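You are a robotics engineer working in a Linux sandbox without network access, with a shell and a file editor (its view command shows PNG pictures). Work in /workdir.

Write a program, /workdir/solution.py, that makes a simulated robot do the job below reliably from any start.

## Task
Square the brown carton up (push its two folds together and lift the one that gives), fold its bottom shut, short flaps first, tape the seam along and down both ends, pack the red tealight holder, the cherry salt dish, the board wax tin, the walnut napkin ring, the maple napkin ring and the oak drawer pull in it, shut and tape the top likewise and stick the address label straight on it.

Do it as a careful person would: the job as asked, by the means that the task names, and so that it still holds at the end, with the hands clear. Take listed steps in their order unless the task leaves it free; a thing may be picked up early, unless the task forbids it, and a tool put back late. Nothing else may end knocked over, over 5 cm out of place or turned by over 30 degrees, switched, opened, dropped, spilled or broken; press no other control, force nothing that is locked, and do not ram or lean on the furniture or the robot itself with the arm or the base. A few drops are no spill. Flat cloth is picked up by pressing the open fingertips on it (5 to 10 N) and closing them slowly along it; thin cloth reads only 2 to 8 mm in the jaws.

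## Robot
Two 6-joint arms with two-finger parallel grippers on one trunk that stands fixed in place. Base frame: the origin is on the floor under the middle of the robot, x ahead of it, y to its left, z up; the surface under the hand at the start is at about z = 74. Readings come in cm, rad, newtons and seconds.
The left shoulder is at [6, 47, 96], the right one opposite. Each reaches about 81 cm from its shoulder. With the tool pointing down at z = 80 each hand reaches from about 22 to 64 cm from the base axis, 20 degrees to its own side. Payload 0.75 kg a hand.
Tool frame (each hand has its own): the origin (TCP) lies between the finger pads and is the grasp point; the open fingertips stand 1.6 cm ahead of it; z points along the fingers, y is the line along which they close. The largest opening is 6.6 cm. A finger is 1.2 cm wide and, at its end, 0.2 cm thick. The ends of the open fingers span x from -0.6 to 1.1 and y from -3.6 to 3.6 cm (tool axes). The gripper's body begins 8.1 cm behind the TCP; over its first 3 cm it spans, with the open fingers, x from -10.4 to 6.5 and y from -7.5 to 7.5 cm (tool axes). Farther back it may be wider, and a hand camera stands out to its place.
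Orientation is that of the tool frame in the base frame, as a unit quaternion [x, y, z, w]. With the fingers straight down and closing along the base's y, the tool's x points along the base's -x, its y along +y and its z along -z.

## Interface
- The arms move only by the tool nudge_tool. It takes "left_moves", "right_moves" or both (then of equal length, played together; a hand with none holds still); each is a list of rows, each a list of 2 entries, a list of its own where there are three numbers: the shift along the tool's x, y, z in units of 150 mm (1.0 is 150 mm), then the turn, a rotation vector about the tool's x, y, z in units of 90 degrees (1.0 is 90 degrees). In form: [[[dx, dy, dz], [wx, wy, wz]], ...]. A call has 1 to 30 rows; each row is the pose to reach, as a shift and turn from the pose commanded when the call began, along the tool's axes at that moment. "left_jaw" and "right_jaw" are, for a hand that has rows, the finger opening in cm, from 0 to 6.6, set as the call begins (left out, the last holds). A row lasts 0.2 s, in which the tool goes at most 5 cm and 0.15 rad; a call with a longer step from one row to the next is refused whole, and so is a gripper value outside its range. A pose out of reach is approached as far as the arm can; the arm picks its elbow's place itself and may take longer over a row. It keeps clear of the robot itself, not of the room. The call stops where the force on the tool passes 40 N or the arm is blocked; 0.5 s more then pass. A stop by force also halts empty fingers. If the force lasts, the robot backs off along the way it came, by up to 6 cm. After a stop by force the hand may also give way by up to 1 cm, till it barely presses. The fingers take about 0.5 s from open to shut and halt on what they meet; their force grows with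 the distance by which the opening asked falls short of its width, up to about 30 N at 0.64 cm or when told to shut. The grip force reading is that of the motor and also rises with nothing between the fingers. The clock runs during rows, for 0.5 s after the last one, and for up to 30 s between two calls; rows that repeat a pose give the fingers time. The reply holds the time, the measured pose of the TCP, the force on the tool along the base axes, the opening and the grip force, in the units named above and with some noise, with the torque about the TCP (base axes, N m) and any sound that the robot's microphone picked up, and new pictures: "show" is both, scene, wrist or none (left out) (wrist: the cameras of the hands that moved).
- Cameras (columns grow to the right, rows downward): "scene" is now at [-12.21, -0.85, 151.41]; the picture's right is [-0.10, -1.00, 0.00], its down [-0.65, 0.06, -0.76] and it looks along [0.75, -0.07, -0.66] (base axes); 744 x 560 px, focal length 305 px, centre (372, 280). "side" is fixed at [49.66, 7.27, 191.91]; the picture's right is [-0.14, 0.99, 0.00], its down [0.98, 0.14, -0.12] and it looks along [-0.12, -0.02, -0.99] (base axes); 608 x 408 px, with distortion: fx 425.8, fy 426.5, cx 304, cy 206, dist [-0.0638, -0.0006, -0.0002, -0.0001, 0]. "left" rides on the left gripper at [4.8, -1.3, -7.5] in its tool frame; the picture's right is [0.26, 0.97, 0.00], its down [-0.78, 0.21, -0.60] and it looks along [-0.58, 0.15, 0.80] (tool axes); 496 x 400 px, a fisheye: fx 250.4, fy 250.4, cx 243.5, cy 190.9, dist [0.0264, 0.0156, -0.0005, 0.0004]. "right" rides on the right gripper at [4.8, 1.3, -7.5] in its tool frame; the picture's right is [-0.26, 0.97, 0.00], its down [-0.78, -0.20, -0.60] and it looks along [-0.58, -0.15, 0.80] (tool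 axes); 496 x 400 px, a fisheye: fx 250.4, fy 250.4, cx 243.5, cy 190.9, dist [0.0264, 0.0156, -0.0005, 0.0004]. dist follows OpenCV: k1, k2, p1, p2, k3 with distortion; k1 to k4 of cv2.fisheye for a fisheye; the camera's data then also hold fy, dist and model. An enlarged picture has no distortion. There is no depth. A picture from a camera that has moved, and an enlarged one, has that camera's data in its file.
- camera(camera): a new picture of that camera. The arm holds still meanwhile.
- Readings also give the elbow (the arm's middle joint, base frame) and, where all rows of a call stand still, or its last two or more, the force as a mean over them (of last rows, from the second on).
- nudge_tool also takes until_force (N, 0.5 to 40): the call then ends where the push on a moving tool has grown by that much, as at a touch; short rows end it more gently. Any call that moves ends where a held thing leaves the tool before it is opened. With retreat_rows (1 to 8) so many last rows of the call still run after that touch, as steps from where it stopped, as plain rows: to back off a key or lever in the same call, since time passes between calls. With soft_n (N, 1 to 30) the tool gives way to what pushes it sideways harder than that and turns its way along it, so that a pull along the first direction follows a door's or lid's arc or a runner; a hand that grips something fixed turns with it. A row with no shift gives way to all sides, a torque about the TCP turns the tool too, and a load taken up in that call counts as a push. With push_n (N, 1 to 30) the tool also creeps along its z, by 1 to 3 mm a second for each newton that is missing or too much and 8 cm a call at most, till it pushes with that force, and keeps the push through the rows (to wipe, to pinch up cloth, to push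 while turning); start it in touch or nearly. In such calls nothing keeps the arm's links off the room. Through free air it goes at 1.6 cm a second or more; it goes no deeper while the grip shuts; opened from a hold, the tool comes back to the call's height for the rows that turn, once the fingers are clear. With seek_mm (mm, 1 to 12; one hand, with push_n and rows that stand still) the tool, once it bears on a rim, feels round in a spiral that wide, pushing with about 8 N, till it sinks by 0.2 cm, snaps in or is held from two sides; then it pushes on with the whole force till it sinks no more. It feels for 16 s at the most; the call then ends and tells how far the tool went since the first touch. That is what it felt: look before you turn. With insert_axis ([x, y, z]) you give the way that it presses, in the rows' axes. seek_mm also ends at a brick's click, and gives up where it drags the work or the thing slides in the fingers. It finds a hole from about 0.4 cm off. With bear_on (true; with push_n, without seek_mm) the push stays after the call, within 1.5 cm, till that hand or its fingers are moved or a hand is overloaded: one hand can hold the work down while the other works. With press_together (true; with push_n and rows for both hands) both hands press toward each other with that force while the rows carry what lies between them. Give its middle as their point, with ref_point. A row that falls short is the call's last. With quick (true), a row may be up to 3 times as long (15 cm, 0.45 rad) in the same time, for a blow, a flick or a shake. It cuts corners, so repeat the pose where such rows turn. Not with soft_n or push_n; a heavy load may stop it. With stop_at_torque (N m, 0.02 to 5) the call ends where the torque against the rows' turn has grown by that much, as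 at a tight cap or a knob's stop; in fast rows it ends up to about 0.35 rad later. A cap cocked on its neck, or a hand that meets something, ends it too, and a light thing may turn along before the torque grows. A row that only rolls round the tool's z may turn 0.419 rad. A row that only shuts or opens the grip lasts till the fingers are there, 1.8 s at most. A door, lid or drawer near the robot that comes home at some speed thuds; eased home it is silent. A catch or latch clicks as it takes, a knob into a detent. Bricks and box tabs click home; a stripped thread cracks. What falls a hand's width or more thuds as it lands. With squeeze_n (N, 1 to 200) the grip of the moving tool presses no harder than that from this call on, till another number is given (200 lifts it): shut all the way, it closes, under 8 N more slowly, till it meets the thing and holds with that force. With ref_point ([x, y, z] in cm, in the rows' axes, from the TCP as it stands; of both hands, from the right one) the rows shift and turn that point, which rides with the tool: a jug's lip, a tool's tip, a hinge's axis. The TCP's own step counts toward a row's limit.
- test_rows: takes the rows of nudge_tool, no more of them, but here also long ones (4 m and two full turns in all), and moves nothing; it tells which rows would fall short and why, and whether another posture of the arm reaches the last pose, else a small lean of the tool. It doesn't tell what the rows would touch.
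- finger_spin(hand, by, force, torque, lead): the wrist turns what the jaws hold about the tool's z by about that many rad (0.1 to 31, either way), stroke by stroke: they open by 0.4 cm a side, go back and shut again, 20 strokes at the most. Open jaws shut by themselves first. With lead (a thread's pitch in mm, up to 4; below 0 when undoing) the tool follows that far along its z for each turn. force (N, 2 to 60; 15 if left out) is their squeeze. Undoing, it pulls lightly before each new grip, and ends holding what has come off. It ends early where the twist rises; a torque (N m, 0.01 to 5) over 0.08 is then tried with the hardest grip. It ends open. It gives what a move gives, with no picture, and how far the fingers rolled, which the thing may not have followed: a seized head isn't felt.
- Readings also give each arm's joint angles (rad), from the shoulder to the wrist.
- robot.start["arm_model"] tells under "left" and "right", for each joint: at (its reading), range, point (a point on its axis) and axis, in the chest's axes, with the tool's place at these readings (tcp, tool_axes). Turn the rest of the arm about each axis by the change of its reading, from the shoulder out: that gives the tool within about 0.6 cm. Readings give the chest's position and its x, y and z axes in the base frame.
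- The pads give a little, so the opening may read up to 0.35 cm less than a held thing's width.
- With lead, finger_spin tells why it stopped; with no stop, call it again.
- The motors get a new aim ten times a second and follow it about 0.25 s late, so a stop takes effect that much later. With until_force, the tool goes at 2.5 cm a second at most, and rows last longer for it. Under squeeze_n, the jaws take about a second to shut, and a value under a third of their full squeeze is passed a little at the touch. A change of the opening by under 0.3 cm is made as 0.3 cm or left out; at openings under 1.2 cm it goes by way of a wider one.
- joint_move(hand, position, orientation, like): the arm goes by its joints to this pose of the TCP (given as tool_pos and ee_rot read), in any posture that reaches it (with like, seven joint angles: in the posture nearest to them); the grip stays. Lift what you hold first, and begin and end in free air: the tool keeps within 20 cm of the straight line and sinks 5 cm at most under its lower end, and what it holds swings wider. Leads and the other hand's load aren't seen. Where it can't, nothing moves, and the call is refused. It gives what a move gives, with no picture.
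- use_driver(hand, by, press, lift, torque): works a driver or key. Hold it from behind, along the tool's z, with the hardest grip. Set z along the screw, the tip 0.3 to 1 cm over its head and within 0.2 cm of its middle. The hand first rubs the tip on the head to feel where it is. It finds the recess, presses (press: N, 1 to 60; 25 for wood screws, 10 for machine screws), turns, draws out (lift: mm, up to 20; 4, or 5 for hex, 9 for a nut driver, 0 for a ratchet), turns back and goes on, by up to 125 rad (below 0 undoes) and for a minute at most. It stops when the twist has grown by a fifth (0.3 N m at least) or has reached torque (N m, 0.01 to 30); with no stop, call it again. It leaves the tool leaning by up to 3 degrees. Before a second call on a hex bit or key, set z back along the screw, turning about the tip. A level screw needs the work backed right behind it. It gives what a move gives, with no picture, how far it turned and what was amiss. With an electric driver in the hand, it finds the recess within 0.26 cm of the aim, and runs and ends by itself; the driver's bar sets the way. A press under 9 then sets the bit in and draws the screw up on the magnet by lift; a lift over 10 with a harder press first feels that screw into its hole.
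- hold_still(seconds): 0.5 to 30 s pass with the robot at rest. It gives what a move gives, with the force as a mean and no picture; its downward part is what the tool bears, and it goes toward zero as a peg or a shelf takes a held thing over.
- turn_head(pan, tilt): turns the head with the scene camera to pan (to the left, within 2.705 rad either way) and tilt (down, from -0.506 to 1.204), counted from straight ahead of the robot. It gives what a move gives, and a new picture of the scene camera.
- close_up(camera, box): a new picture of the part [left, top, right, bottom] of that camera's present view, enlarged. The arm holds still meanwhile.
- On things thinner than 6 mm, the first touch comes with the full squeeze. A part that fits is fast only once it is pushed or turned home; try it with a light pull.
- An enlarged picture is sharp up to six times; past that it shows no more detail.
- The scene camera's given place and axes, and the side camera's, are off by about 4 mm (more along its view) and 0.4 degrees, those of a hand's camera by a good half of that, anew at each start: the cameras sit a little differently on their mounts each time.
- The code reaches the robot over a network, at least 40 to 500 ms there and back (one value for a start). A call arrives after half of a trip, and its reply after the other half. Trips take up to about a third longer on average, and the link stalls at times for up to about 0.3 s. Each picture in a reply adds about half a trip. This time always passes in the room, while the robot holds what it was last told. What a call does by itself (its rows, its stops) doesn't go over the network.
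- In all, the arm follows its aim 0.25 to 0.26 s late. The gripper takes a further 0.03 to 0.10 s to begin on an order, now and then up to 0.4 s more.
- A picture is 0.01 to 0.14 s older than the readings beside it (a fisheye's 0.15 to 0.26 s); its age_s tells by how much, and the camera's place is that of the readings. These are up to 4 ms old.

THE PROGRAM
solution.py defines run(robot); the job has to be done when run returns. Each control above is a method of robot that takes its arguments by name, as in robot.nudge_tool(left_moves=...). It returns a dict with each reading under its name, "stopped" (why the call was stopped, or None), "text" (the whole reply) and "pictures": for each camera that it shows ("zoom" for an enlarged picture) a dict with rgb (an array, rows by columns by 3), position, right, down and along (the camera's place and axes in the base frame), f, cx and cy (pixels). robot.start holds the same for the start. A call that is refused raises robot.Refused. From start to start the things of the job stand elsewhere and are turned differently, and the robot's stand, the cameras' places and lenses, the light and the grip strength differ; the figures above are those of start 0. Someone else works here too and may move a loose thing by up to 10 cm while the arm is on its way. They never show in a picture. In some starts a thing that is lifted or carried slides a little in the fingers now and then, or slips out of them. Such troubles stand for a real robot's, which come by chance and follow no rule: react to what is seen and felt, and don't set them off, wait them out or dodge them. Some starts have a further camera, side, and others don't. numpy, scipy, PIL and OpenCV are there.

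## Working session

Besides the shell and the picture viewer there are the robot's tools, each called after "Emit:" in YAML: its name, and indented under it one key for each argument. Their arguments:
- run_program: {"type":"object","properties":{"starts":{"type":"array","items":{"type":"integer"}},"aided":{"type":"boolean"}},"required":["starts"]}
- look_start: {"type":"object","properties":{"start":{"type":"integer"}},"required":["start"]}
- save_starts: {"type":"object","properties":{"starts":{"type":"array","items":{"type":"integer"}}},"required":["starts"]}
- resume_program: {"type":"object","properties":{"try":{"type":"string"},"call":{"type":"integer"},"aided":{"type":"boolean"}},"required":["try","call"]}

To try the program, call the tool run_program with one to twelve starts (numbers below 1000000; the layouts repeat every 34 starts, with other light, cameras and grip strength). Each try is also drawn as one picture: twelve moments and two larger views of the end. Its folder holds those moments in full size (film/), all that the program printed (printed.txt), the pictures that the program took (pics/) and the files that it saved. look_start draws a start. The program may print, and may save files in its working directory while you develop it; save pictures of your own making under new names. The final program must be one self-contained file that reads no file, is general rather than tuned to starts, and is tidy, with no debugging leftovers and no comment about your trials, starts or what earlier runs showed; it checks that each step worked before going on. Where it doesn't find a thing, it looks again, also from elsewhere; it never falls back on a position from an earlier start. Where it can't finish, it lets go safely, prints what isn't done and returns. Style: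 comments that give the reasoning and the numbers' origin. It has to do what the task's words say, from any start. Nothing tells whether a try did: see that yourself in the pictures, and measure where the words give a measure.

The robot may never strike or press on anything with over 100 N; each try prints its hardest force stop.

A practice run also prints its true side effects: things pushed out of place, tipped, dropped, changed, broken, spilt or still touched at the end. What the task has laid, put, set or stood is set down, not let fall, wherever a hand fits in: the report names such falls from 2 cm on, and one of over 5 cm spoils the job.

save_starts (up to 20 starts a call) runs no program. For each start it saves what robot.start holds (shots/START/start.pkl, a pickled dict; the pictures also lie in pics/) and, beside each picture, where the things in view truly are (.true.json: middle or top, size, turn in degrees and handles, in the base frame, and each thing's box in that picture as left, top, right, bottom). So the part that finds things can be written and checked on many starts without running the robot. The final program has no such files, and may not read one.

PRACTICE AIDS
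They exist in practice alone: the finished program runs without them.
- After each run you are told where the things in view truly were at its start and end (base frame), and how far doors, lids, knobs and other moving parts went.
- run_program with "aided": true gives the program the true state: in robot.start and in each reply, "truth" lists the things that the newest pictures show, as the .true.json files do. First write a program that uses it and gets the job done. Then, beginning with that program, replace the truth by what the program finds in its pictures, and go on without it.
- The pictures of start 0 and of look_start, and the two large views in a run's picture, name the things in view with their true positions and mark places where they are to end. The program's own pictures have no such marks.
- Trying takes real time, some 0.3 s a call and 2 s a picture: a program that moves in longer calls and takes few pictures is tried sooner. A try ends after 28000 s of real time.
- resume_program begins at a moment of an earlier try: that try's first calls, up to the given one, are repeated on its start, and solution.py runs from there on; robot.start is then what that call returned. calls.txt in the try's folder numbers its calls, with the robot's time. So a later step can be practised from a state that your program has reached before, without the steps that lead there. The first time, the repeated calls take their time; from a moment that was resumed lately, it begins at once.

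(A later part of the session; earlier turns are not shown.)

View /tmp/m.png

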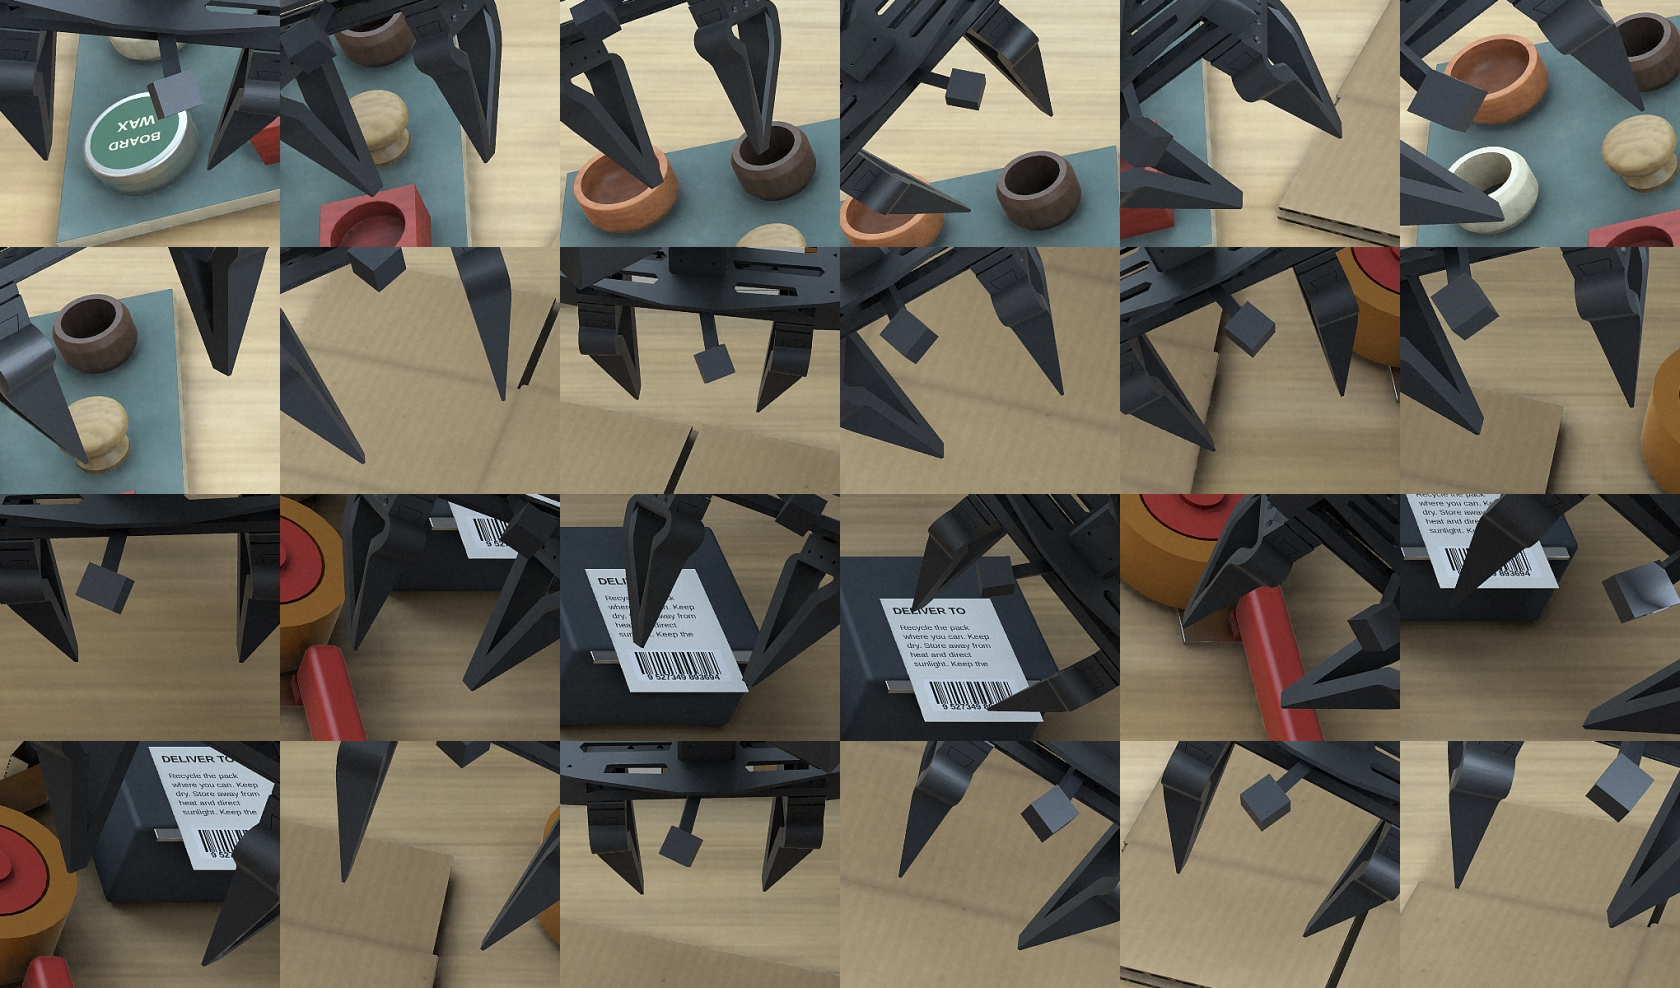

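```bash
cd /workdir; ls dev dev/p
```

```text
dev:
L
base.py
e1.py
e10.py
e11.py
e12.py
e13.py
e14.py
e15.py
e16.py
e17.py
e18.py
e19.py
e2.py
e20.py
e21.py
e22.py
e23.py
e24.py
e25.py
e26.py
e27.py
e3.py
e4.py
e5.py
e6.py
e7.py
e8.py
e9.py
fit.py
fitcal.py
fitcal2.py
fitfr.py
gen.py
layouts.py
lib2.py
lib3.py
lib4.py
lib5.py
lib6.py
lib7.py
mk.sh
mock.py
mock2.py
p
plotlay.py
u2.py
util.py

dev/p:
a_core.py
dev.py
mk
x1.py
```

```bash
cd /workdir/dev; cat p/a_core.py; cat p/dev.py; cat p/x1.py; cat p/mk; cat u2.py; cat mock2.py
```

```text
"""Makes up a folding carton with two arms: square, shut, tape, pack, shut, tape, label.

Lengths are in cm, forces in N, and angles in degrees unless a name says otherwise. A pose is
(position, rotation matrix) of a TCP in the base frame. A third entry, where there is one, is the
force that the work is expected to put on the tool there.
"""
import itertools

import cv2
import numpy as np
from scipy import ndimage
from scipy.optimize import least_squares
from scipy.spatial.transform import Rotation

X, Y, Z = np.eye(3)
NONE = np.zeros(3)
rad, deg = np.radians, np.degrees
TABLE = 74.0  # height of the work top, from the task's words; the fingertips check it by touch


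class Trouble(Exception):
    """A step did not come out as it should."""


class Halted(Trouble):
    """The robot cut a move short, or would have had to."""


# ---------------------------------------------------------------------------------------------
# Geometry
# ---------------------------------------------------------------------------------------------

def vec(*values):
    return np.array(values, float)


def unit(v):
    return np.asarray(v, float) / np.linalg.norm(v)


def spin(rotation_vector):
    return Rotation.from_rotvec(rotation_vector).as_matrix()


def spin_of(R):
    return Rotation.from_matrix(R).as_rotvec()


def turn(axis, angle):
    return spin(unit(axis) * rad(angle))


def heading(angle):
    """The level unit vector at this angle from the base's x."""
    return vec(np.cos(rad(angle)), np.sin(rad(angle)), 0)


def azimuth(v):
    return float(deg(np.arctan2(v[1], v[0])))


def left_of(v):
    return vec(-v[1], v[0], 0)


def wrap(angle, period=360):
    return (angle + period / 2) % period - period / 2


def frame_zx(z, x):
    """Tool axes with the fingers along z and the tool's x as near to x as may be."""
    z = unit(z)
    x = unit(x - z * (x @ z))
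    return np.column_stack([x, np.cross(z, x), z])


def frame_zy(z, y):
    return frame_zx(z, np.cross(y, z))


def leaning(*leans):
    """Direction of fingers that point down while the wrist leans by (way, angle) pairs."""
    return -unit(Z + sum(np.tan(rad(angle)) * way for way, angle in leans))


DOWN = frame_zy(-Z, Y)
TIP = vec(0, 0, 1.6)  # the fingertips in the tool frame


def tip_at(point, R, force=NONE):
    """The pose that puts the fingertips at a point."""
    return point - R @ TIP, R, force


# ---------------------------------------------------------------------------------------------
# The arms
# ---------------------------------------------------------------------------------------------

def about_y(a):
    return np.array([[np.cos(a), 0, np.sin(a)], [0, 1, 0], [-np.sin(a), 0, np.cos(a)]])


def about_z(a):
    return np.array([[np.cos(a), -np.sin(a), 0], [np.sin(a), np.cos(a), 0], [0, 0, 1]])


class Arm:
    """Kinematics of one arm, how it gives under load, and what it was last told.

    Joint angles are in rad, without the third entry of the readings, which never moves. "Read"
    poses are those of the robot's interface, "true" ones have the calibration applied.
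    """

    # Links and joint ranges as in robot.start["arm_model"]; the upper arm is cranked by BEND.
    UPPER, FORE, HAND, BEND = 30.59, 30.0, 20.0, 0.1974
    LOW = vec(-3.054, -1.815, 0.035, -3.054, -1.8326, -3.054)
    HIGH = vec(3.054, 1.2217, 3.107, 3.054, 2.199, 3.054)
    # The servos of this arm type: give per N m, dead band of their friction and standing bias.
    # Friction grows by 0.55 of the give that the weight causes. The last joint's give includes
    # that of the fingers.
    GIVE = rad([0.5, 0.14, 0.14, 1.0, 0.4, 4.0])
    DEAD = rad([0.1, 0.23, 0.2, 0.18, 0.22, 0.17])
    BIAS = rad([0, 0.2, -0.14, 0, 0, -0.1])
    NATURAL = vec(0.8, 0.5, 1.0, 0, 1.5, 0)  # elbow up, wrist not flipped

    def __init__(self, name, side):
        self.name, self.side = name, side
        self.shoulder = vec(6, 47 * side, 96)
        self.calibrate(np.zeros(11))
        self.load = []        # (force, point in the tool frame) of what the hand carries
        self.push_at = TIP    # where the expected force of a pose acts
        self.aim = None       # true pose aimed at, with its expected force
        self.sent = None      # read pose last commanded: the rows of the next call start from it
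        self.q = None         # joint angles of the aim
        self.slack = np.zeros(6)  # -1..1: on which side of its dead band each joint stands

    def calibrate(self, errors):
        """Takes six joint zero errors, the base's shift and the base's tilt about x and y."""
        self.errors = errors
        self.zero, self.shift = errors[:6], errors[6:9]
        self.tilt = spin(vec(errors[9], errors[10], 0))

    def chain(self, q):
        """Read TCP, tool axes, elbow, wrist and the joints' axes at these angles."""
        waist = about_z(-self.side * q[0])
        elbow = self.shoulder + waist @ about_y(q[1] + self.BEND)[:, 2] * self.UPPER
        fore = waist @ about_y(q[1] + q[2])
        wrist = elbow + fore[:, 2] * self.FORE
        rolled = fore @ about_z(-self.side * q[3])
        R = rolled @ about_y(q[4]) @ about_z(-self.side * q[5])
        axes = [-self.side * Z, waist[:, 1], waist[:, 1], -self.side * fore[:, 2], rolled[:, 1],
                -self.side * R[:, 2]]
        return wrist + R[:, 2] * self.HAND, R, elbow, wrist, axes

    def true_pose(self, q):
        p, R = self.chain(q + self.zero)[:2]
        return self.shoulder + self.shift + self.tilt @ (p - self.shoulder), self.tilt @ R

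    def postures(self, p, R):
        """The joint angles within range that give a true pose: the wrist flipped or not."""
        R = self.tilt.T @ R
        w = self.tilt.T @ (p - self.shift - self.shoulder) - R[:, 2] * self.HAND
        cosine = (w @ w - self.UPPER ** 2 - self.FORE ** 2) / (2 * self.UPPER * self.FORE)
        if abs(cosine) > 1:
            return []
        bend = np.arccos(cosine)
        lean = np.arctan2(np.hypot(w[0], w[1]), w[2]) - np.arctan2(
            self.FORE * np.sin(bend), self.UPPER + self.FORE * cosine)
        waist = np.arctan2(w[1], w[0])
        M = (about_z(waist) @ about_y(lean + bend)).T @ R
        found = []
        for s in (1, -1):
            q = vec(-self.side * waist, lean - self.BEND, bend + self.BEND,
                    -self.side * np.arctan2(s * M[1, 2], s * M[0, 2]),
                    s * np.arccos(np.clip(M[2, 2], -1, 1)),
                    -self.side * np.arctan2(s * M[2, 1], -s * M[2, 0]))
            q = wrap(q - self.zero, 2 * np.pi)
            if np.all(q >= self.LOW) and np.all(q <= self.HIGH):
                found.append(q)
        return found

    def posture(self, p, R, like=None):
        like = self.q if like is None else like
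        found = self.postures(p, R)
        if not found:
            raise Halted(f"the {self.name} hand can't reach {np.round(p)}")
        return min(found, key=lambda q: np.abs(q - like).sum())

    def torques(self, q, force=NONE):
        """Joint torques in N m: from the weights (link masses in kg), and from a force."""
        p, R, elbow, wrist, axes = self.chain(q)
        hubs = [self.shoulder, self.shoulder, elbow, wrist, wrist, wrist]
        links = [(0.8, 0.3 * self.shoulder + 0.7 * elbow, 1), (0.75, (elbow + wrist) / 2, 2),
                 (0.12, wrist + 3 * R[:, 2], 4), (0.75, wrist + R @ vec(-1, 0, 10), 5)]
        weights = [(-9.81 * mass * Z, at, last) for mass, at, last in links]
        weights += [(weight, p + R @ at, 5) for weight, at in self.load]

        def total(forces):
            F, at, last = (np.array(column) for column in zip(*forces))
            moments = np.cross(at[None] - np.array(hubs)[:, None], F[None])
            borne = last[None] >= np.arange(6)[:, None]
            return np.einsum('jki,ji,jk->j', moments, np.array(axes), borne) / 100

        return total(weights), total([(force, p + R @ self.push_at, 5)])

    def command_for(self, q, force=NONE):
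        """The angles to ask for, so that the soft joints come to rest at q."""
        weight, push = self.torques(q, force)
        friction = self.DEAD + 0.55 * np.abs(weight) * self.GIVE
        return q - (weight + push) * self.GIVE - self.BIAS + self.slack * friction


class Body:
    """The robot, moved in true coordinates and with the give of its joints allowed for."""

    ROW_SHIFT, ROW_TURN, ROWS = 4.9, 0.148, 30  # just inside the limits of nudge_tool

    def __init__(self, robot):
        self.robot = robot
        self.reading = robot.start
        self.left, self.right = Arm('left', 1), Arm('right', -1)
        self.arms = (self.left, self.right)
        self.heard = []
        for arm in self.arms:
            arm.q = self.angles(arm)
            arm.aim = self.pose(arm) + (NONE,)
            arm.sent = arm.chain(arm.q)[:2]

    def call(self, control, **arguments):
        try:
            reply = getattr(self.robot, control)(**arguments)
        except self.robot.Refused as refusal:
            raise Halted(f'{control} was refused: {refusal}') from refusal
        if 'left_tool_pos' in reply:
            self.reading = reply
        for line in reply['text'].splitlines():
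            if line.startswith('heard'):
                self.heard += [word.strip() for word in line[6:].split(',')]
        return reply

    def angles(self, arm):
        return np.delete(np.array(self.reading[arm.name + '_joint angles'], float), 2)

    def pose(self, arm):
        """True pose now. The position's reading is finer than that of the angles."""
        q = self.angles(arm)
        p, R = arm.true_pose(q)
        return p + np.array(self.reading[arm.name + '_tool_pos']) - arm.chain(q)[0], R

    def tip(self, arm):
        p, R = self.pose(arm)
        return p + R @ TIP

    def lag(self, arm):
        """How far the hand stands from its aim: what it touches shows in this."""
        return self.pose(arm)[0] - arm.aim[0]

    def opening(self, arm):
        return self.reading[arm.name + '_gripper_width']

    def wait(self, seconds):
        self.call('hold_still', seconds=seconds)

    def swing(self, arm, pose, like=None):
        """A move by the joints. Its goal is absolute, so it also resets the bookkeeping."""
        now = self.angles(arm)
        q = arm.posture(*pose[:2], like=now if like is None else like)
        arm.slack = 0.7 * np.clip((q - now) / rad(2), -1, 1)
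        asked = arm.command_for(q)
        p, R = arm.chain(asked)[:2]
        reply = self.call('joint_move', hand=arm.name, position=p.tolist(),
                          orientation=Rotation.from_matrix(R).as_quat().tolist(),
                          like=np.insert(asked, 2, 0).tolist())
        arm.q, arm.aim, arm.sent = q, (pose[0], pose[1], NONE), (p, R)
        if reply['stopped']:
            self.halt(reply['stopped'])

    def arc(self, arm, pose, start=None):
        """Poses on the way to one, evenly spaced in the joints: no wrist flip can lie between."""
        start = arm.q if start is None else start
        found = arm.postures(*pose[:2])
        if not found:
            raise Halted(f"the {arm.name} hand can't reach {np.round(pose[0])}")
        q = min(found, key=lambda a: np.abs(a - start).sum() + 9 * (a[4] * start[4] < 0))
        count = int(np.abs(q - start).max() / 0.11) + 1
        return [arm.true_pose(start + (q - start) * i / count) for i in range(1, count + 1)]

    def move(self, left=None, right=None, step=4.0, twist=0.12, hold=0, **options):
        """Takes one hand or both through poses, at most step cm and twist rad to a row."""
        ways = {arm: [way] if isinstance(way, tuple) else list(way)
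                for arm, way in zip(self.arms, (left, right)) if way is not None}
        rows = self.plan(ways, step, twist)
        rows += rows[-1:] * hold
        for first in range(0, len(rows), self.ROWS):
            batch = rows[first:first + self.ROWS]
            for arm in ways:
                p0, R0 = arm.sent
                options[arm.name + '_moves'] = [
                    [(R0.T @ (p - p0) / 15).tolist(), (spin_of(R0.T @ R) / (np.pi / 2)).tolist()]
                    for p, R in (row[arm][0] for row in batch)]
            reply = self.call('nudge_tool', **options)
            for arm in ways:
                arm.sent, arm.aim, arm.q, arm.slack = batch[-1][arm]
            if reply['stopped']:
                self.halt(reply['stopped'])
            if 'out of reach' in reply['text']:
                self.halt('a hand fell short of its way')

    def plan(self, ways, step, twist):
        """Rows as {arm: (read pose to ask for, aim, its angles, slack)}."""
        def between(a, b, share):
            pose = (a[0] + (b[0] - a[0]) * share, a[1] @ spin(spin_of(a[1].T @ b[1]) * share))
            return pose + tuple(f + (g - f) * share for f, g in zip(a[2:], b[2:]))

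        def parts(pairs, shift, angle):
            need = [1e-6]
            for a, b in pairs:
                need += [np.linalg.norm(b[0] - a[0]) / shift,
                         np.linalg.norm(spin_of(a[1].T @ b[1])) / angle]
                # The softest way to push gives 1 cm for about 4 N.
                need += [np.linalg.norm(g - f) / 4 / shift for f, g in zip(a[2:], b[2:])]
            return int(np.ceil(max(need) - 1e-7))

        last = {arm: (arm.sent, arm.aim, arm.q, arm.slack) for arm in ways}
        before = {arm: arm.slack for arm in ways}
        rows = []
        try:
            for index in range(max(map(len, ways.values()))):
                legs = {}
                for arm, way in ways.items():
                    goal = way[min(index, len(way) - 1)]
                    legs[arm] = (last[arm][1], (tuple(goal) + (NONE,))[:3])
                count = parts(legs.values(), step, twist)
                for i in range(1, count + 1):
                    new = {}
                    for arm, (a, b) in legs.items():
                        aim, was = between(a, b, i / count), last[arm][2]
                        q = arm.posture(*aim[:2], like=was)
                        if np.abs(q - was).max() > 0.9:
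                            raise Halted(f'the {arm.name} wrist would flip near {np.round(aim[0])}')
                        # A joint crosses its dead band once it has turned back by about 0.1 deg.
                        arm.slack = np.clip(arm.slack + (q - was) / rad(0.08), -1, 1)
                        new[arm] = (arm.chain(arm.command_for(q, aim[2]))[:2], aim, q, arm.slack)
                    fine = parts([(last[arm][0], new[arm][0]) for arm in ways],
                                 self.ROW_SHIFT, self.ROW_TURN)
                    rows += [{arm: (between(last[arm][0], new[arm][0], j / fine),) + new[arm][1:]
                              for arm in ways} for j in range(1, fine + 1)]
                    last = new
        finally:
            for arm in ways:
                arm.slack = before[arm]
        return rows

    def shift(self, arm, by, **options):
        self.move(**{arm.name: (arm.aim[0] + by, arm.aim[1])}, **options)

    def go(self, arm, way, **options):
        self.move(**{arm.name: way}, **options)

    def jaws(self, arm, width, rows=4, **options):
        self.move(**{arm.name: arm.aim, arm.name + '_jaw': width}, hold=rows - 1, **options)

    def halt(self, reason):
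        """After a stop the robot's aims are no longer ours: start afresh from where it stands."""
        for arm in self.arms:
            arm.q = self.angles(arm)
            arm.aim = self.pose(arm) + (NONE,)
            arm.sent = arm.chain(arm.q)[:2]
        raise Halted(reason)


# ================================ development only ================================
import pickle, glob, time, os
from PIL import Image
np.set_printoptions(precision=2, suppress=True, linewidth=200)
def log(*a):
    with open('log.txt', 'a') as f: print(*a, file=f)
class Dev:
    n = 0; seen = {}; truth = {}; body = None
_call = Body.call
def call(self, control, **k):
    Dev.body = self
    r = _call(self, control, **k); Dev.n += 1
    if r.get('truth'): Dev.truth = {t['name']: t for t in r['truth']}; Dev.seen.update(Dev.truth)
    if r.get('stopped'): log(f'  [{Dev.n}] stopped:', r['stopped'][:160])
    for l in r['text'].splitlines():
        if 'out of reach' in l: log(f'  [{Dev.n}]', l[:200])
    if r.get('pictures'):
        with open('pics.pkl', 'ab') as f:
            pickle.dump(dict(n=Dev.n, reading={k: v for k, v in self.reading.items() if k not in ('pictures', 'text', 'truth', 'arm_model')}, truth=dict(Dev.seen), now=list(Dev.truth)), f)
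    return r
Body.call = call
def st(tag='', hands='lr', tr=None):
    b = Dev.body; f = lambda v: ','.join(f'{x:.1f}' for x in v); o = f'[{Dev.n}] {tag}'
    for arm in b.arms:
        if arm.name[0] in hands: o += f' | {arm.name[0]} tip={f(b.tip(arm))} e={f(b.lag(arm))} F={",".join("%.0f" % x for x in b.reading[arm.name + "_force"])} w={b.opening(arm)}'
    log(o + (' | ' + trs(tr) if tr else ''))
def trs(keys='all'):
    o = []
    for n, t in Dev.truth.items():
        if n == 'brown carton': o.insert(0, f'C {t["centre"]} yaw {t["yaw"]:.0f} tilt {t["tilt"]}')
        elif 'now' in t: o.append(''.join(w[0] for w in n[13:].replace(" flap", "").replace("bottom", "B").replace("top", "T").split()) + f'={t["now"]:.0f}')
    return ' '.join(sorted(x for x in o if keys == 'all' or x[0] == 'C' or x[:2] in keys.split()))
POSES=[(24,37,88,15,-20,20),(33,29,87,25,25,0),(42,38,87,30,25,0),(45,38,87,-15,15,60),(30,23,87,-5,35,20),(24,28,102,-10,20,40),(25,23,102,15,5,60),(29,9,96,25,25,20),(45,4,88,-5,0,0),(27,1,88,15,35,10),(29,-14,88,15,30,10),(27,-10,102,15,30,-10)]
def run(robot):
    b=Body(robot); Dev.body=b
    park=lambda arm:(vec(25,44*arm.side,104),DOWN)
    for arm in b.arms:
        b.go(arm,b.arc(arm,park(arm)),step=4.8,twist=0.14)
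    b.call('turn_head',pan=0,tilt=0.8); sc=b.call('camera',camera='scene')['pictures']['scene']
    def zoom(P,k):
        d=np.array(P)-sc['position']; u=sc['cx']+sc['f']*(d@sc['right'])/(d@sc['along']); v=sc['cy']+sc['f']*(d@sc['down'])/(d@sc['along'])
        w,h=744/k,560/k; l=int(np.clip(u-w/2,0,744-w-1)); t=int(np.clip(v-h/2,0,560-h-1))
        b.call('close_up',camera='scene',box=[l,t,l+int(w),t+int(h)])
    zoom(vec(42,0,74),3)
    S=Dev.seen
    for k,z in (('order board',5),('red tape gun',6),('address label',6)):
        if k in S: zoom(S[k]['centre'],z)
        else: log('missing',k); zoom(vec(45,0,74),6)
    for arm in b.arms:
        s=arm.side
        for i,(x,y,z,lx,ly,yaw) in enumerate(POSES):
            P=tip_at(vec(x,s*y,z),frame_zy(leaning((X,lx),(s*Y,ly)),heading(90+s*yaw)))
            if i==0: b.go(arm,b.arc(arm,P),step=4.8,twist=0.14,hold=1)
            else: b.go(arm,b.arc(arm,P),step=4.8,twist=0.14,hold=1)
            zoom(P[0],6)
        b.go(arm,b.arc(arm,park(arm)),step=4.8,twist=0.14)
    st('end')
#!/bin/bash
cd /workdir/dev/p; cat "$@" > /workdir/solution.py; date
"""helpers for runs of the new-style program"""
import sys,glob,json,os,pickle
sys.path.insert(0,'/workdir/dev/p')
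import numpy as np, cv2
from PIL import Image
np.set_printoptions(precision=2, suppress=True, linewidth=200)
def lib(*files):
    g={}; exec('\n'.join(open('/workdir/dev/p/'+f).read() for f in files),g); return g
def runs(n): return sorted(glob.glob(f'/workdir/runs/{int(n):03d}_*'),key=lambda p:int(p.split('start')[-1]))
def sno(run): return int(run.split('start')[-1])
def loadp(path):
    path=path.replace('.png',''); d=json.load(open(path+'.json'))
    for k in ('position','right','down','along','dist'):
        if k in d: d[k]=np.array(d[k],float)
    d['rgb']=np.array(Image.open(path+'.png').convert('RGB')); return d
def unp(f):
    out=[]
    with open(f,'rb') as fh:
        while True:
            try: out.append(pickle.load(fh))
            except EOFError: return out
def shots(run):
    """[(record, path)] of the program's own pictures"""
    fs=[f for f in sorted(glob.glob(run+'/pics/*.png'),key=lambda f:int(os.path.basename(f).split('_')[0])) if not os.path.basename(f).startswith('000')]
    rs=unp(run+'/pics.pkl'); return list(zip(rs,fs[-len(rs):]))
def grid(ims,cols,w=None,out='/tmp/m.png',labels=None):
    ims=[np.array(Image.open(i).convert('RGB')) if isinstance(i,str) else i for i in ims]
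    ims=[np.dstack([i]*3) if i.ndim==2 else i for i in ims]
    if w: ims=[cv2.resize(i,(w,int(i.shape[0]*w/i.shape[1])),interpolation=cv2.INTER_AREA) for i in ims]
    H=max(i.shape[0] for i in ims); W=max(i.shape[1] for i in ims); o=np.zeros((H*((len(ims)+cols-1)//cols),W*cols,3),np.uint8)
    for k,i in enumerate(ims):
        i=np.ascontiguousarray(i.astype(np.uint8))
        if labels: cv2.putText(i,str(labels[k]),(3,15),0,0.5,(255,255,0),1,cv2.LINE_AA)
        o[k//cols*H:k//cols*H+i.shape[0],k%cols*W:k%cols*W+i.shape[1]]=i
    Image.fromarray(o).save(out)
"""dry run of the new-style solution.py from a start"""
import sys,os,glob,pickle,runpy,time
sys.path.insert(0,'/workdir/dev')
from base import *; from layouts import things
st=int(sys.argv[1]); S=pickle.load(open(f'/workdir/shots/{st%34}/start.pkl','rb'))
src=open('/workdir/dev/mock.py').read(); src=src[src.index('class M:'):src.index("os.makedirs")]
r={'r':{k:v for k,v in S.items()}}; seen=things(st%34); exec(src)
os.makedirs('/tmp/mock',exist_ok=True); os.chdir('/tmp/mock')
for f in glob.glob('*'): os.remove(f)
t=time.time(); runpy.run_path('/workdir/solution.py')['run'](M()); print('mock ok',round(time.time()-t,1))
```

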